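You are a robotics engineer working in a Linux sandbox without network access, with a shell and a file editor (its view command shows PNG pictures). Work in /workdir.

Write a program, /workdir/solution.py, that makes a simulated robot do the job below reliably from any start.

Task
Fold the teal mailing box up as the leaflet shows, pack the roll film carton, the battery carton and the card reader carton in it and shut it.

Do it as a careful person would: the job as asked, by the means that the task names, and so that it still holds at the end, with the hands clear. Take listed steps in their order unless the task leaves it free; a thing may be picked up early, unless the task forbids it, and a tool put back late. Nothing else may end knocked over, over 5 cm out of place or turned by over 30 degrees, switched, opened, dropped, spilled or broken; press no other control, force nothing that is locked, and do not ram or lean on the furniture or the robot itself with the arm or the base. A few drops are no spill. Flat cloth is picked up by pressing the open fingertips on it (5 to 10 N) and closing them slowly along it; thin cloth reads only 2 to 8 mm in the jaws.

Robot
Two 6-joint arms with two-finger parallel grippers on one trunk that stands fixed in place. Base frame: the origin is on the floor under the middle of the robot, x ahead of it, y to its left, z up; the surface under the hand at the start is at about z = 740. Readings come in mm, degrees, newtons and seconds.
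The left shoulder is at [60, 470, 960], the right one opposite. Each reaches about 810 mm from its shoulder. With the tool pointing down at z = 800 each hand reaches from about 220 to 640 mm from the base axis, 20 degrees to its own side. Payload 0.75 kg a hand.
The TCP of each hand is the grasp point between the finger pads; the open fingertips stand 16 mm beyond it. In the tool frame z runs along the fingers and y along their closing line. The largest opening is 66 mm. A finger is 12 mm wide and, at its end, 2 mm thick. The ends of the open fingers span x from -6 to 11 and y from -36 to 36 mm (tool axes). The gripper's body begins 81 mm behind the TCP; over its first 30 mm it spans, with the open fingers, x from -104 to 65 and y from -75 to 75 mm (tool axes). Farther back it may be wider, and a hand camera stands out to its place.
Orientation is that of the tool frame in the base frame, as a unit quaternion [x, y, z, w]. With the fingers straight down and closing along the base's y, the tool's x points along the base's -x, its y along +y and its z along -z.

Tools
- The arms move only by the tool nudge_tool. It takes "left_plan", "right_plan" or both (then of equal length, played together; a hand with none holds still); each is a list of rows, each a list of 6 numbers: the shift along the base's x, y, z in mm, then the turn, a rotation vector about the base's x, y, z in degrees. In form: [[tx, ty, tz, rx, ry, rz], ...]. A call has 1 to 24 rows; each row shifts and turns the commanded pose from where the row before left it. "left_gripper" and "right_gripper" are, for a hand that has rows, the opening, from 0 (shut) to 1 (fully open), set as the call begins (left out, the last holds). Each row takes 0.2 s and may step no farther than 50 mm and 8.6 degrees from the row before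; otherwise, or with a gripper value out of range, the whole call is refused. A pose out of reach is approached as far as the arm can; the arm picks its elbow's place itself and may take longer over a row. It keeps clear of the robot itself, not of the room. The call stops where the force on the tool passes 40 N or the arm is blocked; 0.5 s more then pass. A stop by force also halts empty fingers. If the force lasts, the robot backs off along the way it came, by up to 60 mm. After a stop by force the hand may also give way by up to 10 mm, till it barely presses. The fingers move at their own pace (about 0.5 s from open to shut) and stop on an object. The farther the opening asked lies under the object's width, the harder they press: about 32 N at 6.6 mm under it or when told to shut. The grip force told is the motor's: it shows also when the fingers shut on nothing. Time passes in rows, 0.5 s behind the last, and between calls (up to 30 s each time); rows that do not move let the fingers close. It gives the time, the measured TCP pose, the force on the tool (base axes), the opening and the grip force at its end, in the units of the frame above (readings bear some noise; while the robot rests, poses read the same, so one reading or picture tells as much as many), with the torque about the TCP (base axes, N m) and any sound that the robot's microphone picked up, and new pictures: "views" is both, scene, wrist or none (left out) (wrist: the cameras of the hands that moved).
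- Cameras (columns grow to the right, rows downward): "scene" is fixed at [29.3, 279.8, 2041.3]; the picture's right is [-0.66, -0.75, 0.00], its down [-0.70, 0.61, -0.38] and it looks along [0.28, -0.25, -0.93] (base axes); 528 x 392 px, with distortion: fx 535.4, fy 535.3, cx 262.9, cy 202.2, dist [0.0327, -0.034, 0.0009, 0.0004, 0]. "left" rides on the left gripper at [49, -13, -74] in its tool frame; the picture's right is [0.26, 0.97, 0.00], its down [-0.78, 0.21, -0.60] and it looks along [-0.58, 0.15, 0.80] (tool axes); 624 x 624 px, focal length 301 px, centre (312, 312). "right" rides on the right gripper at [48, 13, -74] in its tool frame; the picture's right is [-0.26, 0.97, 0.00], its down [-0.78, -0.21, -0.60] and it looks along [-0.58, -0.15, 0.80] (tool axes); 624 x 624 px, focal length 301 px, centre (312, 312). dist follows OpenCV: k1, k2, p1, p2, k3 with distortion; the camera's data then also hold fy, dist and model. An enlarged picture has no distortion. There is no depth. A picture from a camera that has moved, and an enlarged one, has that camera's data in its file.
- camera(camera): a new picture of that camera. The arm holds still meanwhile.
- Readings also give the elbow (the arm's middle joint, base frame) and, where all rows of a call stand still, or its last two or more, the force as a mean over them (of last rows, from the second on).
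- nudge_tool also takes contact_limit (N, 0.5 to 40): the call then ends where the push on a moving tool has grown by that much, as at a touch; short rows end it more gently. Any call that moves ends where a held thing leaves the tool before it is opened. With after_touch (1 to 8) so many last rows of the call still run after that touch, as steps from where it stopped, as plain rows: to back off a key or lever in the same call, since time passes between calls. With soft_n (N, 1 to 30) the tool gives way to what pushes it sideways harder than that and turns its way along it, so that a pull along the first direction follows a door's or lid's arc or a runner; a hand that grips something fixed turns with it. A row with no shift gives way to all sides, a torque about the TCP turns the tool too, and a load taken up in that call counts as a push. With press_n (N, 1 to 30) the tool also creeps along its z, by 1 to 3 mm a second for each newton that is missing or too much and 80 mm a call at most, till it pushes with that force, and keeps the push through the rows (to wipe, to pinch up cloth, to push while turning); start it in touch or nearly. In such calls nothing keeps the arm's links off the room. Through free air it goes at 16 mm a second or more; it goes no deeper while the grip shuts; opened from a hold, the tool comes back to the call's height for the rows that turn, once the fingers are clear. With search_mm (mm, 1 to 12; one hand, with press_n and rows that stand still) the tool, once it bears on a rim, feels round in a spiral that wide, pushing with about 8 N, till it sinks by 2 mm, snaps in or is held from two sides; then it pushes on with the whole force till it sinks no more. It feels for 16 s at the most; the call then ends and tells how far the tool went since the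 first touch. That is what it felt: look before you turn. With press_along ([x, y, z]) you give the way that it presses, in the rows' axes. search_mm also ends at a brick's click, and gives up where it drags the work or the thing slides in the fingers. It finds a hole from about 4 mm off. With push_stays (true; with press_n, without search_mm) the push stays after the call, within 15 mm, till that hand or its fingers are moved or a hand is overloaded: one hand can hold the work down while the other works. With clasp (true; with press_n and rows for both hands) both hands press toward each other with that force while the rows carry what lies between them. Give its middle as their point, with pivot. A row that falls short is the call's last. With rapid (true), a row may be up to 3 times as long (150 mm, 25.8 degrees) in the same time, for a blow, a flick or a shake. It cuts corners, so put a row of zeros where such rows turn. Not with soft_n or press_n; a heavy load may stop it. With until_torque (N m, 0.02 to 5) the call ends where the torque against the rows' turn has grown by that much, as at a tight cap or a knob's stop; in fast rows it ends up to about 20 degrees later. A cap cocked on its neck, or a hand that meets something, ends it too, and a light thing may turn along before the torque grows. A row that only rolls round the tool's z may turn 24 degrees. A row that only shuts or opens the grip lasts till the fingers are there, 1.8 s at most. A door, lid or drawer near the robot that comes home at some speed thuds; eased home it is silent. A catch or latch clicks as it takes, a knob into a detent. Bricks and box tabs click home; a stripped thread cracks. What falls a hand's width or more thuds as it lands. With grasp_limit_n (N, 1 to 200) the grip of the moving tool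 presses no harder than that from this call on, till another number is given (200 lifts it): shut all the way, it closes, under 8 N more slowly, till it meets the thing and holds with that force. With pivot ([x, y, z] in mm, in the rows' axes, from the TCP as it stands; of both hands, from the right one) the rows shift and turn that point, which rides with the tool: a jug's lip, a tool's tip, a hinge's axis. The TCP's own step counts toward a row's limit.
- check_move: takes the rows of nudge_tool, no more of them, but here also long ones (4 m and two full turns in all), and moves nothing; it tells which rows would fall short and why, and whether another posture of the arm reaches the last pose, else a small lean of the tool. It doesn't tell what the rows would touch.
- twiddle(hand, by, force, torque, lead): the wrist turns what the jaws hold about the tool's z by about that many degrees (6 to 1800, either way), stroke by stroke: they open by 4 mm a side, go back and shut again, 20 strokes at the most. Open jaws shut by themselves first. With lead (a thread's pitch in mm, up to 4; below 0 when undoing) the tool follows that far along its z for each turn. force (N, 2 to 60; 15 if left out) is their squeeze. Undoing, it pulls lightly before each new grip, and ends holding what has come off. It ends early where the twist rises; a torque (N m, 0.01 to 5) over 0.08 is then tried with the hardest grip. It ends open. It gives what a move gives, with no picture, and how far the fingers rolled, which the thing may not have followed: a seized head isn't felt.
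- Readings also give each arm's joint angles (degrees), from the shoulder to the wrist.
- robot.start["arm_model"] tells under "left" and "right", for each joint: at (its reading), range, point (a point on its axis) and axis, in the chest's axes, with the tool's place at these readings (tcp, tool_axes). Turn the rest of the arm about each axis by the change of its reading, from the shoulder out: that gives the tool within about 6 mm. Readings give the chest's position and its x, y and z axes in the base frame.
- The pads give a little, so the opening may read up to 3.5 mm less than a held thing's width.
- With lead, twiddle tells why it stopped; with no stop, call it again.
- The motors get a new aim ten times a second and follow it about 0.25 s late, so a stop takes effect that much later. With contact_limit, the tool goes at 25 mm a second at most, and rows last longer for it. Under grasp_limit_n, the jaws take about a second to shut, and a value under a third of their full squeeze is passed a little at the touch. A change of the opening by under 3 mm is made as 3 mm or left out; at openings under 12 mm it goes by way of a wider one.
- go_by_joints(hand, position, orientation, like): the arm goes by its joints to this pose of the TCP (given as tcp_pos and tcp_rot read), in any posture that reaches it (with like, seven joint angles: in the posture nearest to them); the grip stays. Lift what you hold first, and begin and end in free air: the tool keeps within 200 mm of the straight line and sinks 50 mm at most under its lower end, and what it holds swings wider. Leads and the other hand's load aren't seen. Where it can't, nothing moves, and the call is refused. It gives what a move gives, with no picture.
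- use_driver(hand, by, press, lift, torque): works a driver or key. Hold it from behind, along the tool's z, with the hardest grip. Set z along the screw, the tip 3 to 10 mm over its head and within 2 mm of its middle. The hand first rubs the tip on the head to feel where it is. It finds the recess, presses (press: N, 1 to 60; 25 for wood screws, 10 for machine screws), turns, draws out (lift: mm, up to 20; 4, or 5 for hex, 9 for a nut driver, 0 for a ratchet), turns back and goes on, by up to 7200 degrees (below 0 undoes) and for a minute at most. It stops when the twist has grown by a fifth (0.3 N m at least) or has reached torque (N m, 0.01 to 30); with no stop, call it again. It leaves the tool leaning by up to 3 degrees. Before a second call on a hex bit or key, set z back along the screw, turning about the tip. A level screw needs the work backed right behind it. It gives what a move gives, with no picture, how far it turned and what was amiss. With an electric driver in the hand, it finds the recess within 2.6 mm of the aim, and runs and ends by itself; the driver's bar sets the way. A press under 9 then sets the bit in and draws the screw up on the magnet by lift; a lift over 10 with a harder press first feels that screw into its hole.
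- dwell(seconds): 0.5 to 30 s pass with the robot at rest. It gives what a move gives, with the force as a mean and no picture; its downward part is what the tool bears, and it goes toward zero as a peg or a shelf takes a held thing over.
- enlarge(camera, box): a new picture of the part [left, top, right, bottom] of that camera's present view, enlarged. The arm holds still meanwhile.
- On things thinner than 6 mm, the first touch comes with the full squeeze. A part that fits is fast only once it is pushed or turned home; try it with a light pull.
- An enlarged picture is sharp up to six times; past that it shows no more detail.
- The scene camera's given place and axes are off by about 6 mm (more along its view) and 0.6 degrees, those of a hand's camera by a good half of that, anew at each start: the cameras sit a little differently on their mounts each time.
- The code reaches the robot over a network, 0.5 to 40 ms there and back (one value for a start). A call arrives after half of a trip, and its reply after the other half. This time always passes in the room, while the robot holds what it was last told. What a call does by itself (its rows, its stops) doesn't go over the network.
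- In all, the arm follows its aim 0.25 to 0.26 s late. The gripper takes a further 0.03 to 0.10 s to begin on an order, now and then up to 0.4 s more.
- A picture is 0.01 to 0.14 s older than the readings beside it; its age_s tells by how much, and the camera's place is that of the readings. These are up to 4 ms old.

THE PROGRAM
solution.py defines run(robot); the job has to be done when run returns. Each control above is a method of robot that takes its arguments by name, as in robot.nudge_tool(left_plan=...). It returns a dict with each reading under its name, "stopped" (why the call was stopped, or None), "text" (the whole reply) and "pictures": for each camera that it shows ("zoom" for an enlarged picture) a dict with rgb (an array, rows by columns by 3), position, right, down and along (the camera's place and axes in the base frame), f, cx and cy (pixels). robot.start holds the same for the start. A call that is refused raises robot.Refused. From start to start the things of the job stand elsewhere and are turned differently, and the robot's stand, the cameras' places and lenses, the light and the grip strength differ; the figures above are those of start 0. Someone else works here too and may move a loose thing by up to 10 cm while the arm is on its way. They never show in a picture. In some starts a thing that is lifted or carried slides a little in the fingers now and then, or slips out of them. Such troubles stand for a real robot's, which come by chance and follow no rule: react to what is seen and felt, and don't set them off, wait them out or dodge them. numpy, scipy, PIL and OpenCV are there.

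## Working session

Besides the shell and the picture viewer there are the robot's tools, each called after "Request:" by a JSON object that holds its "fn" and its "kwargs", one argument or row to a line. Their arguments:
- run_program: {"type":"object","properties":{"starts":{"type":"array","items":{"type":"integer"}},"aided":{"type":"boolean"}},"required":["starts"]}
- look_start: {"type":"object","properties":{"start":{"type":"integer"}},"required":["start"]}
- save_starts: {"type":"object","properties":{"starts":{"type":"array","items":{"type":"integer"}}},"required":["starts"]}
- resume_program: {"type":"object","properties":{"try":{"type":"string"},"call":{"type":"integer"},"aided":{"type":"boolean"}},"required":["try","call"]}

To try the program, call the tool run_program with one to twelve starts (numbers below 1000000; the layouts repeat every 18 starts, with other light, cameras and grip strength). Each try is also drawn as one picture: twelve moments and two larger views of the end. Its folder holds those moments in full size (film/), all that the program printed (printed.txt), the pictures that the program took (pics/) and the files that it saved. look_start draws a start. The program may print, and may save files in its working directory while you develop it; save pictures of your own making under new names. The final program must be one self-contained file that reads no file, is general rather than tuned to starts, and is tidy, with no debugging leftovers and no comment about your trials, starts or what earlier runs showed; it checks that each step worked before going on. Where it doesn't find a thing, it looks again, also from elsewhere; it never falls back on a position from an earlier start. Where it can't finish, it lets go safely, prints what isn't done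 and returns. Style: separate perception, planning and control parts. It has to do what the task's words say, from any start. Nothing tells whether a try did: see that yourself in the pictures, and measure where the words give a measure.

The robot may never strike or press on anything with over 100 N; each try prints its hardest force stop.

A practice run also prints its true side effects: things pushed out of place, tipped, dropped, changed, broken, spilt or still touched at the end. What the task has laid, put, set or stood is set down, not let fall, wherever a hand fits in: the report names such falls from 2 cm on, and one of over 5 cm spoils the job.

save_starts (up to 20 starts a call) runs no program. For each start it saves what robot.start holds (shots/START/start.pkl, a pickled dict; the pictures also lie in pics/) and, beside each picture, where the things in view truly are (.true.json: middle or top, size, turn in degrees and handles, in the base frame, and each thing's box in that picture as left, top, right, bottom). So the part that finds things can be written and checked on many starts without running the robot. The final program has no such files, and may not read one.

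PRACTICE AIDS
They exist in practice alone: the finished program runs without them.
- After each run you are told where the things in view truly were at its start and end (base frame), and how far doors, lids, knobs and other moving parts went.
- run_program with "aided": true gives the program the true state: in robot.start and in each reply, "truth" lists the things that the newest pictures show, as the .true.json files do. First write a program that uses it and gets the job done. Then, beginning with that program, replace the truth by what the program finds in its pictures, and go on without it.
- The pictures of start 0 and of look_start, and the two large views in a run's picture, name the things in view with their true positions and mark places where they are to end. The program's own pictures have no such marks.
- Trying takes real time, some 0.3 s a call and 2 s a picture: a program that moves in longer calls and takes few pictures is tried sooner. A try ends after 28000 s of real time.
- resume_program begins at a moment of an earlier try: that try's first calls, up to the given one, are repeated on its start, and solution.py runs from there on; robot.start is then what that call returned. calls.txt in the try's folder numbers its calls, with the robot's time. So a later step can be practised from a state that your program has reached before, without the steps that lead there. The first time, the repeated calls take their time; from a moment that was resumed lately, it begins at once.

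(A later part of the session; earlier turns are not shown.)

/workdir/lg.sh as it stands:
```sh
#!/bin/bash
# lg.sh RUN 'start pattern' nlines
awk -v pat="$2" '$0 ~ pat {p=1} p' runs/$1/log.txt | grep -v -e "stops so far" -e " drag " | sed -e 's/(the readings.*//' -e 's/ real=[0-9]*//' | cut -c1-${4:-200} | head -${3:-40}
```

Request:
{"fn": "run_program", "kwargs": {
  "starts": [0,1,3,7,10,15],
  "aided": true
}}

```text
start 0: the program ran to its end; ended at 846 s after 350 calls; force stops 0; side effects: none; picture: runs/053_start0/film.png
truly, at the start (base frame, mm): teal mailing box middle [409.0, 68.0, 741.0], turned -37.0 degrees; roll film carton middle [421.0, -374.0, 762.0], turned 12.0 degrees; teal mailing box inside top [410.0, 70.0, 743.0], turned -37.0 degrees; battery carton middle [411.0, -289.0, 759.0], turned 3.0 degrees; card reader carton middle [394.0, -206.0, 758.0], turned 11.0 degrees; mail order work board middle [408.0, -290.0, 744.0], turned 8.0 degrees; white plug middle [550.0, -380.0, 745.0], turned -90.0 degrees; green plug middle [547.0, -414.0, 746.0], turned -90.0 degrees; yellow plug middle [539.0, -451.0, 747.0], turned -90.0 degrees; teal mailing box left front ear middle [260.0, 57.0, 741.0], turned to -0.0 degrees (shut 90.0, open 0.0); teal mailing box front wall middle [351.0, -11.0, 741.0], turned to -0.0 degrees (shut 90.0, open 0.0); teal mailing box wall top middle [333.0, -35.0, 741.0], turned to -0.0 degrees (shut 90.0, open 0.0); teal mailing box inner wall middle [315.0, -58.0, 741.0], turned to -0.0 degrees (shut 90.0, open 0.0); teal mailing box left side middle [318.0, 136.0, 741.0], turned to -0.0 degrees (shut 90.0, open 0.0); teal mailing box right front ear middle [442.0, -77.0, 741.0], turned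 to -0.0 degrees (shut 90.0, open 0.0); teal mailing box left back ear middle [377.0, 214.0, 741.0], turned to 0.0 degrees (shut 90.0, open 0.0)
truly, at the end (base frame, mm): teal mailing box middle [335.0, 55.0, 741.0], turned 10.0 degrees; roll film carton middle [421.0, -374.0, 762.0], turned 12.0 degrees; teal mailing box inside top [335.0, 56.0, 743.0], turned 10.0 degrees; battery carton middle [411.0, -289.0, 759.0], turned 3.0 degrees; card reader carton middle [394.0, -206.0, 758.0], turned 11.0 degrees; teal mailing box lid flap middle [284.0, 330.0, 742.0], turned to 0.1 degrees (shut 90.0, open 0.0); mail order work board middle [408.0, -290.0, 744.0], turned 8.0 degrees; blue plug middle [550.0, 560.0, 746.0], turned -90.0 degrees; red plug middle [550.0, 600.0, 746.0], turned -90.0 degrees; yellow plug middle [539.0, -451.0, 747.0], turned -90.0 degrees; green plug middle [547.0, -414.0, 746.0], turned -90.0 degrees; white plug middle [550.0, -380.0, 745.0], turned -90.0 degrees; teal mailing box right lid wing middle [400.0, 265.0, 742.0], turned to 0.2 degrees (shut 90.0, open 0.0); teal mailing box lid middle [301.0, 243.0, 742.0], turned to -0.0 degrees (shut 90.0, open 0.0); teal mailing box left lid wing middle [200.0, 227.0, 742.0], turned to 0.4 degrees (shut 90.0, open 0.0)
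truly, parts that move: teal mailing box left front ear turns from 90 (shut) to 0 (open) degrees: -0 at the start, -12.4 to 143.6 on the way, 89.6 at the end; teal mailing box front wall turns from 90 (shut) to 0 (open) degrees: -0 at the start, -0.2 to 91.6 on the way, 89.5 at the end; teal mailing box wall top turns from 90 (shut) to 0 (open) degrees: -0 at the start, -0.3 to 89.9 on the way, 87.4 at the end; teal mailing box inner wall turns from 90 (shut) to 0 (open) degrees: -0 at the start, -0 to 122.5 on the way, 91.8 at the end; teal mailing box left side turns from 90 (shut) to 0 (open) degrees: -0 at the start, -0 to 141.3 on the way, 89 at the end; teal mailing box right front ear turns from 90 (shut) to 0 (open) degrees: -0 at the start, -7.9 to 144.4 on the way, 89.6 at the end; teal mailing box left back ear turns from 90 (shut) to 0 (open) degrees: 0 at the start, -12.4 to 142.2 on the way, 71 at the end; teal mailing box left lid wing turns from 90 (shut) to 0 (open) degrees: 0 at the start, 0 to 0.5 on the way, 0.4 at the end
Not done: folding the right wing, lifting the left wing, folding the left wing, lifting the lid flap, folding the lid flap, squaring the right back ear, squaring the left back ear, raising the back wall, packing the roll film carton, packing the battery carton, packing the card reader carton, shutting the lid

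start 1: the program ran to its end; ended at 1315 s after 565 calls; force stops 0; side effects: desk blue lead a was pushed out of place; desk red lead a was pushed out of place; order box inner is still touched; picture: runs/053_start1/film.png
truly, at the start (base frame, mm): teal mailing box middle [360.0, 111.0, 741.0], turned -12.0 degrees; roll film carton middle [604.0, -172.0, 762.0], turned 100.0 degrees; teal mailing box inside top [361.0, 112.0, 743.0], turned -12.0 degrees; battery carton middle [519.0, -177.0, 759.0], turned 91.0 degrees; card reader carton middle [435.0, -190.0, 758.0], turned 99.0 degrees; teal mailing box back wall middle [381.0, 207.0, 741.0], turned to -0.0 degrees (shut 90.0, open 0.0); teal mailing box right side middle [471.0, 87.0, 741.0], turned to -0.0 degrees (shut 90.0, open 0.0); teal mailing box right back ear middle [492.0, 182.0, 741.0], turned to 0.0 degrees (shut 90.0, open 0.0); teal mailing box front wall middle [340.0, 15.0, 741.0], turned to -0.0 degrees (shut 90.0, open 0.0); teal mailing box left side middle [250.0, 135.0, 741.0], turned to -0.0 degrees (shut 90.0, open 0.0); teal mailing box left back ear middle [271.0, 230.0, 741.0], turned to 0.0 degrees (shut 90.0, open 0.0); teal mailing box lid middle [401.0, 298.0, 741.0], turned to 0.0 degrees (shut 90.0, open 0.0); teal mailing box right front ear middle [450.0, -8.0, 741.0], turned to -0.0 degrees (shut 90.0, open 0.0); teal mailing box wall top middle [333.0, -14.0, 741.0], turned to -0.0 degrees (shut 90.0, open 0.0); teal mailing box right lid wing middle [501.0, 279.0, 741.0], turned to 0.0 degrees (shut 90.0, open 0.0); teal mailing box left front ear middle [229.0, 39.0, 741.0], turned to -0.0 degrees (shut 90.0, open 0.0)
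truly, at the end (base frame, mm): teal mailing box middle [45.0, 714.0, 776.0], turned 69.0 degrees; roll film carton middle [604.0, -172.0, 762.0], turned 100.0 degrees; battery carton middle [519.0, -177.0, 759.0], turned 91.0 degrees; card reader carton middle [435.0, -190.0, 758.0], turned 99.0 degrees; teal mailing box wall top middle [93.0, 716.0, 895.0], turned to 12.4 degrees (shut 90.0, open 0.0); teal mailing box inner wall middle [81.0, 724.0, 920.0], turned to 40.7 degrees (shut 90.0, open 0.0); teal mailing box front wall middle [82.0, 715.0, 867.0], turned to -0.6 degrees (shut 90.0, open 0.0); teal mailing box right front ear middle [69.0, 795.0, 849.0], turned to 72.6 degrees (shut 90.0, open 0.0); teal mailing box left front ear middle [13.0, 659.0, 870.0], turned to 76.6 degrees (shut 90.0, open 0.0); teal mailing box right side middle [59.0, 813.0, 770.0], turned to 66.6 degrees (shut 90.0, open 0.0); teal mailing box left side middle [-10.0, 630.0, 799.0], turned to 57.3 degrees (shut 90.0, open 0.0); teal mailing box right back ear middle [12.0, 794.0, 705.0], turned to 71.2 degrees (shut 90.0, open 0.0); teal mailing box back wall middle [9.0, 714.0, 685.0], turned to -0.7 degrees (shut 90.0, open 0.0); teal mailing box left back ear middle [-45.0, 656.0, 726.0], turned to 64.7 degrees (shut 90.0, open 0.0); yellow plug middle [489.0, -401.0, 747.0], turned -90.0 degrees; green plug middle [497.0, -364.0, 746.0], turned -90.0 degrees
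truly, parts that move: teal mailing box back wall turns from 90 (shut) to 0 (open) degrees: -0 at the start, -1 to 1.2 on the way, -0.7 at the end; teal mailing box right side turns from 90 (shut) to 0 (open) degrees: -0 at the start, -0 to 138.5 on the way, 66.6 at the end; teal mailing box right back ear turns from 90 (shut) to 0 (open) degrees: 0 at the start, -6.5 to 144.6 on the way, 71.2 at the end; teal mailing box front wall turns from 90 (shut) to 0 (open) degrees: -0 at the start, -11.1 to 95.7 on the way, -0.6 at the end; teal mailing box left side turns from 90 (shut) to 0 (open) degrees: -0 at the start, -0 to 142.4 on the way, 57.3 at the end; teal mailing box left back ear turns from 90 (shut) to 0 (open) degrees: 0 at the start, -14.1 to 142.8 on the way, 64.7 at the end; teal mailing box lid turns from 90 (shut) to 0 (open) degrees: 0 at the start, -0.3 to 1.5 on the way, -0.3 at the end; teal mailing box right front ear turns from 90 (shut) to 0 (open) degrees: -0 at the start, -6.6 to 143.7 on the way, 72.6 at the end
While locking the inner wall: a move was cut short: a pose was out of reach
While sliding the box: the hands can't slide the card
While sliding the box: the hands can't slide the card
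While sliding the box: the hands can't slide the card
While sliding the box: the hands can't slide the card
While locking the inner wall: the hands find no way to share the work
While sliding the box: the hands can't slide the card
Stopped: the left hand can't reach [  12.  501. 1046.]
Not done: locking the inner wall, lifting the right wing, folding the right wing, lifting the left wing, folding the left wing, lifting the lid flap, folding the lid flap, squaring the right back ear, squaring the left back ear, raising the back wall, packing the roll film carton, packing the battery carton, packing the card reader carton, shutting the lid

start 3: the program ran to its end; ended at 676 s after 283 calls; force stops 1, the hardest at 40 N; side effects: order box left side is still touched; picture: runs/053_start3/film.png
truly, at the start (base frame, mm): teal mailing box middle [429.0, -24.0, 741.0], turned 10.0 degrees; roll film carton middle [544.0, -299.0, 762.0], turned 88.0 degrees; teal mailing box inside top [428.0, -22.0, 743.0], turned 10.0 degrees; battery carton middle [459.0, -287.0, 759.0], turned 79.0 degrees; card reader carton middle [374.0, -284.0, 758.0], turned 87.0 degrees; teal mailing box left back ear middle [301.0, 53.0, 741.0], turned to 0.0 degrees (shut 90.0, open 0.0); teal mailing box back wall middle [412.0, 73.0, 741.0], turned to -0.0 degrees (shut 90.0, open 0.0); teal mailing box left side middle [317.0, -43.0, 741.0], turned to -0.0 degrees (shut 90.0, open 0.0); mail order work board middle [459.0, -291.0, 744.0], turned 84.0 degrees; teal mailing box left lid wing middle [295.0, 150.0, 741.0], turned to 0.0 degrees (shut 90.0, open 0.0); teal mailing box left front ear middle [334.0, -139.0, 741.0], turned to -0.0 degrees (shut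 90.0, open 0.0); teal mailing box lid middle [396.0, 165.0, 741.0], turned to 0.0 degrees (shut 90.0, open 0.0); teal mailing box front wall middle [445.0, -121.0, 741.0], turned to -0.0 degrees (shut 90.0, open 0.0); teal mailing box inner wall middle [456.0, -179.0, 741.0], turned to -0.0 degrees (shut 90.0, open 0.0); teal mailing box right back ear middle [523.0, 91.0, 741.0], turned to 0.0 degrees (shut 90.0, open 0.0); teal mailing box right side middle [540.0, -5.0, 741.0], turned to -0.0 degrees (shut 90.0, open 0.0)
truly, at the end (base frame, mm): teal mailing box middle [300.0, -419.0, 757.0], turned -13.0 degrees; roll film carton middle [544.0, -299.0, 762.0], turned 88.0 degrees; teal mailing box inside top [300.0, -418.0, 759.0], turned -13.0 degrees; battery carton middle [459.0, -287.0, 759.0], turned 79.0 degrees; teal mailing box inner wall middle [268.0, -500.0, 812.0], turned to 70.3 degrees (shut 90.0, open 0.0); teal mailing box right front ear middle [340.0, -508.0, 802.0], turned to 75.7 degrees (shut 90.0, open 0.0); teal mailing box wall top middle [267.0, -522.0, 796.0], turned to 30.2 degrees (shut 90.0, open 0.0); teal mailing box right side middle [384.0, -440.0, 804.0], turned to 72.1 degrees (shut 90.0, open 0.0); teal mailing box front wall middle [276.0, -505.0, 773.0], turned to 51.5 degrees (shut 90.0, open 0.0); teal mailing box right back ear middle [374.0, -358.0, 810.0], turned to 70.1 degrees (shut 90.0, open 0.0); teal mailing box left front ear middle [212.0, -478.0, 771.0], turned to 74.9 degrees (shut 90.0, open 0.0); teal mailing box left side middle [205.0, -398.0, 760.0], turned to 72.7 degrees (shut 90.0, open 0.0); teal mailing box left back ear middle [245.0, -329.0, 778.0], turned to 71.9 degrees (shut 90.0, open 0.0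); teal mailing box back wall middle [321.0, -323.0, 763.0], turned to 0.2 degrees (shut 90.0, open 0.0); teal mailing box right lid wing middle [439.0, -252.0, 791.0], turned to 0.7 degrees (shut 90.0, open 0.0); teal mailing box lid middle [341.0, -233.0, 767.0], turned to -0.7 degrees (shut 90.0, open 0.0)
truly, parts that move: teal mailing box left back ear turns from 90 (shut) to 0 (open) degrees: 0 at the start, -13.2 to 143.8 on the way, 71.9 at the end; teal mailing box back wall turns from 90 (shut) to 0 (open) degrees: -0 at the start, -0.6 to 2.9 on the way, 0.2 at the end; teal mailing box left side turns from 90 (shut) to 0 (open) degrees: -0 at the start, -0 to 141.7 on the way, 72.7 at the end; teal mailing box left lid wing turns from 90 (shut) to 0 (open) degrees: 0 at the start, 0 to 0.7 on the way, 0.7 at the end; teal mailing box left front ear turns from 90 (shut) to 0 (open) degrees: -0 at the start, -13.2 to 146.6 on the way, 74.9 at the end; teal mailing box lid turns from 90 (shut) to 0 (open) degrees: 0 at the start, -1.3 to 2.7 on the way, -0.7 at the end; teal mailing box front wall turns from 90 (shut) to 0 (open) degrees: -0 at the start, -0.1 to 93.7 on the way, 51.5 at the end; teal mailing box inner wall turns from 90 (shut) to 0 (open) degrees: -0 at the start, -0 to 120.6 on the way, 70.3 at the end
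While raising the front wall: a move was cut short: stopped in row 1 (left hand): the force on the tool passed its limit at 40 N (the readings are from after the stop); the commanded pose is now the measured one
While locking the inner wall: a move was cut short: a pose was out of reach
Stopped: the left hand can't reach [  12.  502. 1046.]
Not done: lifting the inner wall, locking the inner wall, lifting the right wing, folding the right wing, lifting the left wing, folding the left wing, lifting the lid flap, folding the lid flap, squaring the right back ear, squaring the left back ear, raising the back wall, packing the roll film carton, packing the battery carton, packing the card reader carton, shutting the lid

start 7: the program ran to its end; ended at 1157 s after 512 calls; force stops 2, the hardest at 46 N; side effects: none; picture: runs/053_start7/film.png
truly, at the start (base frame, mm): teal mailing box middle [304.0, 108.0, 741.0], turned -18.0 degrees; roll film carton middle [335.0, -228.0, 762.0], turned -100.0 degrees; teal mailing box inside top [304.0, 110.0, 743.0], turned -18.0 degrees; battery carton middle [417.0, -251.0, 759.0], turned -109.0 degrees; card reader carton middle [500.0, -267.0, 758.0], turned -101.0 degrees; white plug middle [450.0, -380.0, 745.0], turned -90.0 degrees; green plug middle [447.0, -414.0, 746.0], turned -90.0 degrees; yellow plug middle [439.0, -451.0, 747.0], turned -90.0 degrees; teal mailing box front wall middle [274.0, 15.0, 741.0], turned to -0.0 degrees (shut 90.0, open 0.0); mail order work board middle [417.0, -248.0, 744.0], turned -104.0 degrees; teal mailing box left side middle [196.0, 143.0, 741.0], turned to -0.0 degrees (shut 90.0, open 0.0); teal mailing box wall top middle [264.0, -14.0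, 741.0], turned to -0.0 degrees (shut 90.0, open 0.0); teal mailing box left front ear middle [166.0, 50.0, 741.0], turned to -0.0 degrees (shut 90.0, open 0.0); teal mailing box inner wall middle [255.0, -42.0, 741.0], turned to -0.0 degrees (shut 90.0, open 0.0); teal mailing box back wall middle [334.0, 202.0, 741.0], turned to -0.0 degrees (shut 90.0, open 0.0); white lead middle [620.0, -380.0, 743.0]
truly, at the end (base frame, mm): teal mailing box middle [334.0, 38.0, 741.0], turned 1.0 degrees; teal mailing box inside top [334.0, 40.0, 743.0], turned 1.0 degrees; yellow plug middle [439.0, -451.0, 747.0], turned -90.0 degrees; green plug middle [447.0, -414.0, 746.0], turned -90.0 degrees; blue plug middle [450.0, 560.0, 746.0], turned -90.0 degrees; white plug middle [450.0, -380.0, 745.0], turned -90.0 degrees; red plug middle [450.0, 600.0, 746.0], turned -90.0 degrees; mail order work board middle [418.0, -248.0, 744.0], turned -104.0 degrees; yellow lead middle [620.0, -450.0, 743.0]; green lead middle [620.0, -415.0, 743.0]; white lead middle [620.0, -380.0, 743.0]; blue lead middle [620.0, 560.0, 743.0]; red lead middle [620.0, 600.0, 743.0]; teal mailing box back wall middle [333.0, 110.0, 768.0], turned to 89.8 degrees (shut 90.0, open 0.0); teal mailing box left back ear middle [276.0, 105.0, 768.0], turned to 89.6 degrees (shut 90.0, open 0.0)
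truly, parts that move: teal mailing box front wall turns from 90 (shut) to 0 (open) degrees: -0 at the start, -0.2 to 96.2 on the way, 89.5 at the end; teal mailing box left side turns from 90 (shut) to 0 (open) degrees: -0 at the start, -0 to 141.3 on the way, 88.9 at the end; teal mailing box wall top turns from 90 (shut) to 0 (open) degrees: -0 at the start, -0.4 to 89.5 on the way, 82.4 at the end; teal mailing box left front ear turns from 90 (shut) to 0 (open) degrees: -0 at the start, -12.1 to 144.9 on the way, 89.6 at the end; teal mailing box inner wall turns from 90 (shut) to 0 (open) degrees: -0 at the start, -0 to 123.4 on the way, 96.8 at the end; teal mailing box back wall turns from 90 (shut) to 0 (open) degrees: -0 at the start, -1.4 to 90.5 on the way, 89.8 at the end; teal mailing box lid flap turns from 90 (shut) to 0 (open) degrees: 0 at the start, 0 to 109.5 on the way, 87.2 at the end; teal mailing box left lid wing turns from 90 (shut) to 0 (open) degrees: 0 at the start, 0 to 172 on the way, 90.6 at the end
While lifting the left wing: a move was cut short: stopped in row 1 (left hand): the force on the tool passed its limit at 46 N (the readings are from after the stop); the commanded pose is now the measured one
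While shutting the lid: a move was cut short: stopped in row 10 (right hand): the force on the tool passed its limit at 41 N (the readings are from after the stop); the commanded pose is now the measured one
The box is folded, packed and shut.

start 10: the program ran to its end; ended at 763 s after 317 calls; force stops 0; side effects: none; picture: runs/053_start10/film.png
truly, at the start (base frame, mm): teal mailing box middle [398.0, 139.0, 741.0], turned 28.0 degrees; roll film carton middle [391.0, -219.0, 762.0], turned -65.0 degrees; teal mailing box inside top [397.0, 140.0, 743.0], turned 28.0 degrees; battery carton middle [471.0, -191.0, 759.0], turned -74.0 degrees; card reader carton middle [549.0, -156.0, 758.0], turned -66.0 degrees; mail order work board middle [470.0, -188.0, 744.0], turned -69.0 degrees; teal mailing box left side middle [298.0, 85.0, 741.0], turned to -0.0 degrees (shut 90.0, open 0.0); teal mailing box left front ear middle [344.0, -1.0, 741.0], turned to -0.0 degrees (shut 90.0, open 0.0); teal mailing box left back ear middle [252.0, 171.0, 741.0], turned to 0.0 degrees (shut 90.0, open 0.0); teal mailing box front wall middle [444.0, 52.0, 741.0], turned to -0.0 degrees (shut 90.0, open 0.0); teal mailing box back wall middle [351.0, 225.0, 741.0], turned to -0.0 degrees (shut 90.0, open 0.0); teal mailing box wall top middle [458.0, 26.0, 741.0], turned to -0.0 degrees (shut 90.0, open 0.0); white plug middle [550.0, -330.0, 745.0], turned -90.0 degrees; teal mailing box inner wall middle [472.0, 0.0, 741.0], turned to -0.0 degrees (shut 90.0, open 0.0); green plug middle [547.0, -364.0, 746.0], turned -90.0 degrees; teal mailing box right side middle [497.0, 192.0, 741.0], turned to -0.0 degrees (shut 90.0, open 0.0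)
truly, at the end (base frame, mm): teal mailing box middle [443.0, -350.0, 762.0], turned -18.0 degrees; roll film carton middle [391.0, -219.0, 762.0], turned -65.0 degrees; teal mailing box inside top [444.0, -349.0, 764.0], turned -18.0 degrees; teal mailing box wall top middle [413.0, -456.0, 795.0], turned to 32.2 degrees (shut 90.0, open 0.0); teal mailing box inner wall middle [422.0, -437.0, 813.0], turned to 69.3 degrees (shut 90.0, open 0.0); teal mailing box left front ear middle [359.0, -406.0, 796.0], turned to 74.3 degrees (shut 90.0, open 0.0); teal mailing box front wall middle [417.0, -437.0, 773.0], turned to 50.2 degrees (shut 90.0, open 0.0); teal mailing box right front ear middle [485.0, -447.0, 780.0], turned to 75.4 degrees (shut 90.0, open 0.0); teal mailing box left side middle [357.0, -325.0, 799.0], turned to 73.5 degrees (shut 90.0, open 0.0); teal mailing box left back ear middle [407.0, -262.0, 811.0], turned to 73.9 degrees (shut 90.0, open 0.0); teal mailing box right side middle [535.0, -383.0, 776.0], turned to 72.6 degrees (shut 90.0, open 0.0); yellow plug middle [540.0, -398.0, 747.0], turned -92.0 degrees; blue plug middle [550.0, 610.0, 746.0], turned -90.0 degrees; red plug middle [550.0, 650.0, 746.0], turned -90.0 degrees; teal mailing box right back ear middle [535.0, -303.0, 795.0], turned to 72.0 degrees (shut 90.0, open 0.0); teal mailing box back wall middle [475.0, -258.0, 771.0], turned to -1.1 degrees (shut 90.0, open 0.0)
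truly, parts that move: teal mailing box left side turns from 90 (shut) to 0 (open) degrees: -0 at the start, -0 to 142.5 on the way, 73.5 at the end; teal mailing box left front ear turns from 90 (shut) to 0 (open) degrees: -0 at the start, -14.3 to 143.4 on the way, 74.3 at the end; teal mailing box left back ear turns from 90 (shut) to 0 (open) degrees: 0 at the start, -14.3 to 147 on the way, 73.9 at the end; teal mailing box front wall turns from 90 (shut) to 0 (open) degrees: -0 at the start, -0.2 to 91.3 on the way, 50.2 at the end; teal mailing box back wall turns from 90 (shut) to 0 (open) degrees: -0 at the start, -1.1 to 1 on the way, -1.1 at the end; teal mailing box wall top turns from 90 (shut) to 0 (open) degrees: -0 at the start, -0.2 to 60.4 on the way, 32.2 at the end; teal mailing box inner wall turns from 90 (shut) to 0 (open) degrees: -0 at the start, -0 to 122.2 on the way, 69.3 at the end; teal mailing box right side turns from 90 (shut) to 0 (open) degrees: -0 at the start, -0 to 138.6 on the way, 72.6 at the end
While locking the inner wall: a move was cut short: a pose was out of reach
Stopped: the box isn't seen clearly
Not done: lifting the inner wall, locking the inner wall, lifting the right wing, folding the right wing, lifting the left wing, folding the left wing, lifting the lid flap, folding the lid flap, squaring the right back ear, squaring the left back ear, raising the back wall, packing the roll film carton, packing the battery carton, packing the card reader carton, shutting the lid

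start 15: the program ran to its end; ended at 1102 s after 473 calls; force stops 0; side effects: none; picture: runs/053_start15/film.png
truly, at the start (base frame, mm): teal mailing box middle [346.0, 163.0, 741.0], turned -180.0 degrees; roll film carton middle [329.0, -221.0, 762.0], turned -79.0 degrees; teal mailing box inside top [346.0, 161.0, 743.0], turned -180.0 degrees; battery carton middle [414.0, -214.0, 759.0], turned -88.0 degrees; card reader carton middle [498.0, -199.0, 758.0], turned -80.0 degrees; mail order work board middle [413.0, -211.0, 744.0], turned -83.0 degrees; teal mailing box lid flap middle [348.0, -117.0, 741.0], turned to 0.0 degrees (shut 90.0, open 0.0); white plug middle [500.0, -330.0, 745.0], turned -90.0 degrees; teal mailing box lid middle [347.0, -29.0, 741.0], turned to 0.0 degrees (shut 90.0, open 0.0); teal mailing box right side middle [232.0, 162.0, 741.0], turned to -0.0 degrees (shut 90.0, open 0.0); teal mailing box right back ear middle [233.0, 64.0, 741.0], turned to 0.0 degrees (shut 90.0, open 0.0); teal mailing box left lid wing middle [449.0, -31.0, 741.0], turned to 0.0 degrees (shut 90.0, open 0.0); green plug middle [497.0, -364.0, 746.0], turned -90.0 degrees; teal mailing box back wall middle [346.0, 64.0, 741.0], turned to -0.0 degrees (shut 90.0, open 0.0); teal mailing box right lid wing middle [245.0, -33.0, 741.0], turned to 0.0 degrees (shut 90.0, open 0.0); teal mailing box right front ear middle [232.0, 259.0, 741.0], turned to -0.0 degrees (shut 90.0, open 0.0)
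truly, at the end (base frame, mm): teal mailing box middle [338.0, 51.0, 741.0], turned 11.0 degrees; roll film carton middle [329.0, -221.0, 762.0], turned -79.0 degrees; teal mailing box inside top [338.0, 52.0, 743.0], turned 11.0 degrees; battery carton middle [414.0, -214.0, 759.0], turned -88.0 degrees; card reader carton middle [498.0, -199.0, 758.0], turned -80.0 degrees; blue plug middle [500.0, 610.0, 746.0], turned -90.0 degrees; red plug middle [500.0, 650.0, 746.0], turned -90.0 degrees; teal mailing box lid flap middle [284.0, 325.0, 742.0], turned to 0.6 degrees (shut 90.0, open 0.0); yellow plug middle [489.0, -401.0, 747.0], turned -90.0 degrees; green plug middle [497.0, -364.0, 746.0], turned -90.0 degrees; white plug middle [500.0, -330.0, 745.0], turned -90.0 degrees; teal mailing box right lid wing middle [400.0, 261.0, 742.0], turned to 1.7 degrees (shut 90.0, open 0.0); mail order work board middle [413.0, -211.0, 744.0], turned -83.0 degrees; teal mailing box lid middle [301.0, 238.0, 742.0], turned to -0.0 degrees (shut 90.0, open 0.0); teal mailing box left lid wing middle [200.0, 222.0, 742.0], turned to 0.7 degrees (shut 90.0, open 0.0); blue lead middle [670.0, 610.0, 743.0]
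truly, parts that move: teal mailing box lid flap turns from 90 (shut) to 0 (open) degrees: 0 at the start, 0 to 0.7 on the way, 0.6 at the end; teal mailing box lid turns from 90 (shut) to 0 (open) degrees: 0 at the start, -0.5 to 0.4 on the way, -0 at the end; teal mailing box right side turns from 90 (shut) to 0 (open) degrees: -0 at the start, -0 to 139.6 on the way, 89 at the end; teal mailing box right back ear turns from 90 (shut) to 0 (open) degrees: 0 at the start, -8.3 to 149.3 on the way, 75.5 at the end; teal mailing box left lid wing turns from 90 (shut) to 0 (open) degrees: 0 at the start, 0 to 0.9 on the way, 0.7 at the end; teal mailing box back wall turns from 90 (shut) to 0 (open) degrees: -0 at the start, -1.8 to 0.2 on the way, 0 at the end; teal mailing box right lid wing turns from 90 (shut) to 0 (open) degrees: 0 at the start, 0 to 1.7 on the way, 1.7 at the end; teal mailing box right front ear turns from 90 (shut) to 0 (open) degrees: -0 at the start, -8.4 to 147.5 on the way, 89.6 at the end
While sliding the box: a move was cut short: a pose was out of reach
Not done: folding the right wing, lifting the left wing, folding the left wing, lifting the lid flap, folding the lid flap, squaring the right back ear, squaring the left back ear, raising the back wall, packing the roll film carton, packing the battery carton, packing the card reader carton, shutting the lid
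```

```bash
cd /workdir; cat > cl.sh <<'E'
#!/bin/bash
sed -e 's/earB.=7[0-9] \?//g' -e 's/earF.=7[0-9] \?//g' -e 's/side.=\(6[5-9]\|7[0-2]\) \?//g' -e 's/grip+press+ease/earpress/' -e 's/ (the readings.*//'
E
chmod +x cl.sh; for s in 0 1 3 7 10 15; do echo "=== $s"; grep -E "^== |  lift | lift [LR]" runs/053_start$s/log.txt | grep -A1 "lifting" | grep -v "^--" | ./cl.sh | sed -e 's/.*real=[0-9]* lifting the//' -e 's/ T [0-9]* [0-9]* [-0-9]*//' -e 's/ear..=[0-9]* //g' -e 's/side.=89 //g' -e 's/front=[89][0-9] //' -e 's/top=[89][0-9]//' -e 's/inner=9[0-9] //'| paste - - | cut -c1-130; done
```

```text
=== 0
 right side wall 1	  #46 lift L[103 0 18] e[-1 1 -3] F[1 -2 -6] o13.0 sideR=18
 left side wall 1	  #89 lift L[-104 3 22] e[-0 0 -1] F[8 -11 -4] o50.4 sideL=44 
 inner wall 1	  #190 lift L[1 -147 23] e[0 1 2] F[-1 2 -2] o12.6 inner=16 
 right wing 1	  #291 lift L[93 213 16] e[-3 3 -3] F[-2 2 -6] o0.0 sideR=89
=== 1
 right side wall 1	  #39 lift L[101 1 19] e[-2 2 -2] F[-3 2 -5] o0.0 
 right side wall 2	  #61 lift L[102 2 19] e[-2 2 -2] F[-1 1 -5] o0.0 
 right side wall 3	  #72 lift L[102 -1 24] e[-1 -1 2] F[-2 2 -3] o24.4 sideR=19
 left side wall 1	  #109 lift L[-104 -21 20] e[-0 1 -2] F[8 -10 -5] o27.0 sideL=19 
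 inner wall 1	  #216 lift L[-1 -147 25] e[1 0 3] F[-1 2 -1] o21.6 inner=17 
 inner wall 2	  #556 lift L[15 -143 13] e[-0 4 -7] F[-1 2 -4] o0.0/2 front=2 inner=117 sideL=57 top=38
=== 3
 right side wall 1	  #41 lift L[102 3 18] e[-1 3 -3] F[-1 0 -5] o0.0 
 right side wall 2	  #59 lift L[104 1 19] e[0 1 -3] F[-0 1 -5] o20.2 sideR=18
 left side wall 1	  #90 lift L[-103 -20 19] e[1 2 -3] F[8 -11 -5] o26.4 sideL=19 
 inner wall 1	  #190 lift L[-2 -148 27] e[1 -1 5] F[-1 2 -1] o24.7 inner=18 
=== 7
 right side wall 1	  #34 lift L[103 -1 25] e[-0 -1 4] F[-2 2 -2] o17.0 sideR=20
 left side wall 1	  #78 lift L[-104 5 20] e[-1 3 -2] F[2 -3 -4] o17.0 sideL=18 
 inner wall 1	  #192 lift L[0 -147 26] e[0 1 6] F[-2 1 4] o37.0 inner=40 top=6
 right wing 1	  #289 lift L[96 211 14] e[-2 5 -2] F[-2 0 -6] o0.0 sideR=89
 right wing 2	  #298 lift L[99 200 25] e[3 2 5] F[1 1 4] o30.0 wingR=46 sideR=89
 left wing 1	 left wing 2
  #338 lift L[-94 209 22] e[2 -1 3] F[6 -2 -2] o18.0 wingL=21 wingR=91 sideR=89	 lid flap 1
  #367 lift L[2 272 23] e[1 0 4] F[1 -0 6] o32.5 wingL=91 flap=46 wingR=91 sideR=89	
=== 10
 right side wall 1	  #50 lift L[102 -1 23] e[-1 -1 1] F[-2 3 -3] o26.9 sideR=19
 left side wall 1	  #97 lift L[-105 1 19] e[-1 1 -2] F[8 -8 -7] o24.0 sideL=18 
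 inner wall 1	  #224 lift L[-2 -148 26] e[0 -1 4] F[1 -1 -4] o16.1 inner=17 
=== 15
 right side wall 1	  #127 lift L[101 2 17] e[-2 2 -4] F[-1 0 -5] o0.0 sideR=3
 right side wall 2	  #149 lift L[107 -3 28] e[3 -2 7] F[-1 -0 4] o34.0 sideR=49
 left side wall 1	  #181 lift L[-103 2 20] e[-0 -0 -2] F[7 -7 -5] o26.5 sideL=19 
 inner wall 1	  #306 lift L[0 -148 23] e[0 -0 3] F[-2 2 -2] o27.1 inner=16 
 right wing 1	  #405 lift L[95 209 12] e[-3 3 -5] F[-1 -1 -6] o0.0 sideR=89
 right wing 2	  #447 lift L[94 197 13] e[-2 2 -6] F[-2 0 -6] o0.0 sideR=89
```

```bash
cd /workdir; ./lg.sh 053_start10 '== .*creasing the inner wall 1' 48 260 | ./cl.sh | cut -c1-170
```

```text
== #241 t=582 creasing the inner wall 1
  worth 12.2
  #244 press L[-2 31 5] e[-3 0 1] F[1 -1 17] o0.0 T 308 118 -6 
  #245 press_harder L[-2 31 4] e[-3 1 0] F[4 -1 29] o0.0 T 308 118 -6 
  #248 press R[-3 -182 14] e[-2 6 8] F[-2 -15 -0] o0.0 T 308 118 -6 inner=21 
  #249 fold R[-5 -134 35] e[-3 -0 -6] F[-4 -12 7] o0.0 T 308 119 -6 inner=95 top=6
  #250 ease R[-3 -188 37] e[-2 2 3] F[4 11 -4] o0.0 T 308 119 -6 inner=47 
  #253 fit 0.91 as 0.02 box [311.5 118.3] -6.0 top=8 inner=43 | T 308 118 -6 
== #253 t=609 raising the front wall 1
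  worth 4.7
  #256 press L[-3 14 6] e[-2 -1 1] F[-2 1 20] o0.0 T 308 118 -6 inner=47 
  #257 press_harder L[-3 14 6] e[-2 -1 1] F[3 0 26] o0.0 T 308 118 -6 inner=47 
  #259 grip+lift+ease R[-1 -150 23] e[-1 -1 1] F[-3 -8 4] o36.0 T 308 118 -6 inner=47 
  #260 grip+lift+ease R[-1 -144 25] e[-1 5 3] F[-2 -2 2] o1.9 T 308 118 -6 inner=58 top=3
  #261 grip+lift+ease R[-0 -124 62] e[-0 1 2] F[6 13 -3] o1.9 T 308 118 -6 front=34 inner=47 
  #262 grip+lift+ease R[-0 -132 105] e[-0 -0 2] F[-1 -2 -5] o35.8 T 308 118 -6 front=25 inner=47 
  #265 fit 0.88 as 0.03 box [311.5 117.5] -6.1 front=25 top=7 inner=40 | T 308 117 -6 
== #265 t=638 locking the inner wall 1
  worth 6.5
  #268 press L[-1 24 6] e[-3 -2 1] F[1 -1 15] o0.0 T 308 117 -6 front=24 inner=47 
  #269 press_harder L[-1 24 5] e[-3 -2 1] F[2 -0 22] o0.0 T 308 117 -6 front=24 inner=47 
  #271 tip R[30 -61 63] e[-2 2 7] F[-7 -11 8] o64.3 T 308 117 -6 front=88 inner=75 earFL=109 earFR=110 top=7
  #274 earpress L[-53 77 52] e[2 -4 3] F[1 -1 4] o25.9 T 308 117 -6 front=88 inner=76 earFL=111 earFR=111 top=7
  #275 earpress L[-53 77 51] e[2 -3 2] F[0 2 4] o2.2 T 309 115 -5 front=89 inner=76 earFL=112 earFR=113 top=7
  #276 earpress L[-40 77 38] e[2 -3 0] F[8 -7 -10] o1.9 T 307 115 -4/1 front=90 inner=76 earFL=90 sideL=89 earFR=115 top=7
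  #277 earpress L[-40 77 39] e[2 -4 1] F[0 -2 2] o25.9 T 308 114 -4 front=89 inner=76 earFL=90 sideL=77 earFR=113 top=7
  #281 earpress L[57 79 54] e[1 -3 4] F[1 -1 4] o25.9 T 308 114 -4 front=89 inner=79 earFL=89 earFR=114 top=7
  #282 earpress L[58 80 52] e[2 -2 2] F[3 -2 5] o2.4 T 309 114 -5 front=89 inner=80 earFL=89 earFR=112 sideR=73 top=7
  #283 earpress L[42 80 40] e[-2 -2 2] F[-2 2 -6] o1.9 T 309 114 -5 front=88 inner=81 earFL=89 earFR=90 sideR=91 top=7
  #284 earpress L[42 80 41] e[-1 -2 3] F[-1 1 0] o25.9 T 309 114 -5 front=88 inner=82 earFL=89 earFR=89 sideR=78 top=7
  #289 press L[-1 98 4] e[-1 -2 1] F[2 -0 17] o0.0 T 309 114 -5 front=87 inner=85 earFL=89 earFR=89 sideR=78 top=7
  #290 press_harder L[-1 99 4] e[-1 -1 1] F[1 -2 23] o0.0 T 309 114 -5 front=87 inner=85 earFL=89 earFR=89 sideR=78 top=7
  #291 roll_front R[31 -57 51] e[-1 -1 2] F[-6 -17 8] o63.6 T 309 114 -5 front=91 inner=85 earFL=95 earFR=95 sideR=79 top=8
  #292 roll_front R[32 -52 47] e[0 3 11] F[-5 -14 16] o63.6 T 309 114 -5 front=91 inner=88 earFL=95 earFR=95 sideR=79 top=9
  #293 roll_front R[33 -50 43] e[0 5 18] F[-6 -15 16] o54.7 T 309 114 -5 front=91 inner=97 earFL=93 earFR=93 sideR=80 top=7
  #294 roll_front R[33 -54 34] e[1 3 16] F[-7 -19 17] o43.0 T 309 114 -5 front=90 inner=109 earFL=91 earFR=91 sideR=82 top=12
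  #295 roll_front R[33 -57 32] e[1 5 14] F[-5 -17 10] o37.0 T 309 114 -5 front=90 inner=112 earFL=90 earFR=90 sideR=83 top=17
  #296 pinch R[33 -60 33] e[1 7 13] F[-3 -9 5] o30.2 T 309 114 -5 front=89 inner=114 earFL=90 earFR=90 sideR=84 top=24
  #298 lean_on R[32 -67 28] e[0 1 8] F[3 3 10] o16.3 T 309 115 -5 front=90 inner=122 earFL=90 sideL=87 earFR=90 sideR=87 top=41
  #301 !! left hand out of reach, approached as far as the arm can: row 3 (row 3: the arm would meet the other arm; short by 17.0 mm and 0.0 degrees)
PRINT While locking the inner wall: a move was cut short: a pose was out of reach
  #302  R[31 -69 25] e[-1 0 0] F[-3 -7 1] o30.7 T 308 106 -6 front=88 inner=102 earFL=89 sideL=87 earFR=89 sideR=87 top=45
  #308 astray 1.00
  #308 fit 0.00 as 1.00 box [311.5 117.5] -6.1 front=90 top=50 inner=115 sideL=88 earFL=90 sideR=88 earFR=90 earBR=22 | T 443 -350 -18/9 front=50 inner=69 sideL=74 sideR=
  #308 astray 1.00
  #310 astray 0.92
  #310 fit 0.02 as 0.92 box [ 428.4 -190.2] -66.0 front=90 top=50 inner=115 sideL=86 earFL=90 sideR=88 earFR=90 | T 443 -350 -18/9 front=50 inner=69 sideL=74 sideR=73 top
  #310 astray 0.92
```

```bash
cd /workdir; for s in 0 1 3 7 10 15; do echo "=== $s"; awk '/^== /{p=($0 ~ /lifting/); if(p) printf "%s %s %s:\n",$7,$8,$NF} p && / (press|pinch) [LR]/{print}' runs/053_start$s/log.txt | sed -e 's/ T [0-9]* [0-9]* [-0-9]*//' -e 's/ear..=[0-9]* \?//g' -e 's/side.=[678][0-9] \?//g' -e 's/front=[89][0-9] //' -e 's/top=[89][0-9]//' -e 's/inner=9[0-9] //' -e 's/wing.=91//g' -e 's/  #[0-9]* //' | paste - - - | cut -c1-150; done
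```

```text
=== 0
right side 1:	press L[115 1 1] e[-0 2 -0] F[-0 -1 29] o62.8 	pinch L[112 2 1] e[2 2 -1] F[11 -7 10] o56.3 
left side 1:	press L[-117 4 3] e[-2 2 0] F[3 -4 31] o63.6 	pinch L[-116 4 2] e[-6 1 -0] F[-9 8 25] o52.7 
inner wall 1:	press L[-1 -159 1] e[-1 0 0] F[1 -2 26] o62.4 	pinch L[-2 -155 2] e[-2 -2 0] F[3 -7 9] o52.7 
right wing 1:	press L[105 211 2] e[-2 2 -0] F[-3 3 23] o55.9 	pinch L[103 211 3] e[2 1 -0] F[7 -3 6] o41.4 
=== 1
right side 1:	press L[115 1 2] e[-0 1 1] F[-1 2 26] o63.4 	pinch L[113 1 2] e[4 1 1] F[10 -6 10] o55.1 
right side 2:	press L[114 2 2] e[-1 2 1] F[-8 7 26] o63.2 	pinch L[113 2 2] e[3 2 1] F[10 -6 10] o54.6 
right side 3:	press L[114 -0 2] e[-1 0 1] F[2 -5 26] o63.4 	pinch L[112 2 3] e[3 2 1] F[7 -5 8] o47.3 
left side 1:	press L[-118 -19 4] e[-2 4 1] F[1 2 33] o63.7 	pinch L[-117 -20 4] e[-7 3 1] F[-9 11 28] o53.6 
inner wall 1:	press L[-4 -159 4] e[-2 0 1] F[6 -7 29] o62.1 	pinch L[-4 -156 4] e[-2 -2 1] F[2 -7 12] o48.9 
inner wall 2:	press L[17 -162 4] e[2 -3 2] F[4 -6 28] o62.4/1 front=-11 inner=140 sideL=57 sideR=57 top=11	pinch L[19 -151 3] e[3 2 2] F[3 -6 17] o28.
=== 3
right side 1:	press L[116 1 3] e[1 1 1] F[-2 3 24] o63.6 	pinch L[112 3 3] e[2 3 2] F[0 2 6] o43.0 
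right side 2:	press L[115 1 3] e[-0 2 1] F[-1 2 27] o63.4 	pinch L[114 2 3] e[4 2 1] F[11 -9 10] o52.8 
left side 1:	press L[-115 -20 3] e[-0 3 0] F[1 2 28] o63.8 	pinch L[-116 -21 3] e[-6 2 0] F[-7 7 25] o54.2 
inner wall 1:	press L[-2 -159 3] e[1 0 1] F[-0 2 25] o62.2 	pinch L[-3 -155 3] e[-1 -1 0] F[8 -14 11] o54.2 
=== 7
right side 1:	press L[113 -0 2] e[-2 0 1] F[1 -4 29] o62.5 	pinch L[110 1 2] e[0 1 1] F[6 -3 7] o48.2 
left side 1:	press L[-115 4 4] e[-0 2 1] F[3 2 28] o63.0 	pinch L[-117 4 3] e[-7 1 1] F[-10 10 28] o54.2 
inner wall 1:	press L[-1 -156 3] e[-2 3 1] F[0 1 31] o61.5 	pinch L[-2 -154 3] e[-2 -1 1] F[4 -10 11] o54.0 
right wing 1:	press L[105 210 2] e[-1 3 1] F[-4 4 35] o54.8 	pinch L[104 210 2] e[3 3 1] F[8 -4 16] o49.2 
right wing 2:	press L[107 203 3] e[-0 5 1] F[1 0 32] o54.5 	pinch L[106 202 4] e[5 4 1] F[11 -5 11] o43.0 
left wing 1:	press L[-110 212 4] e[-3 2 1] F[-1 1 36] o56.0  	pinch L[-112 212 3] e[-10 2 1] F[-4 0 5] o52.2  
left wing 2:	press L[-108 210 3] e[-1 0 1] F[2 -1 35] o56.0  	pinch L[-106 210 3] e[-4 -0 1] F[-10 -1 32] o47.0  
lid flap 1:	press L[-1 283 2] e[-1 1 1] F[3 0 25] o54.2  	pinch L[-1 281 2] e[-1 4 1] F[-6 9 27] o46.5   
=== 10
right side 1:	press L[114 0 3] e[-1 1 2] F[-3 3 26] o63.6 	pinch L[112 1 3] e[2 2 1] F[9 -5 9] o53.8 
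left side 1:	press L[-117 0 2] e[-2 1 1] F[3 -2 19] o63.6 	pinch L[-114 0 3] e[-5 1 1] F[-6 3 24] o54.0 
inner wall 1:	press L[-3 -160 3] e[-1 -1 1] F[5 -4 25] o62.2 	pinch L[-4 -157 4] e[-1 -3 1] F[3 -10 9] o43.7 
=== 15
right side 1:	press L[114 -0 2] e[-1 -0 1] F[3 -2 31] o63.0 	pinch L[113 0 3] e[3 1 1] F[10 -8 10] o54.6 
right side 2:	press L[114 -1 2] e[-1 -1 1] F[-2 1 28] o63.2 sideR=3	pinch L[113 -1 3] e[4 -0 1] F[8 -6 11] o55.0 sideR=3
left side 1:	press L[-116 3 3] e[-0 1 0] F[1 -1 27] o64.0 	pinch L[-114 2 3] e[-4 0 0] F[-8 8 26] o54.8 
inner wall 1:	press L[-1 -158 2] e[-1 1 0] F[-3 9 30] o61.3 	pinch L[-1 -157 2] e[-1 -3 0] F[5 -13 13] o52.5 
right wing 1:	press L[106 209 2] e[-1 2 1] F[-3 2 39] o54.6 	pinch L[105 209 3] e[4 2 1] F[6 -0 15] o48.9 
right wing 2:	press L[107 195 2] e[0 0 1] F[-0 -1 37] o55.2 	pinch L[104 195 3] e[3 0 1] F[7 -3 16] o48.7 
```

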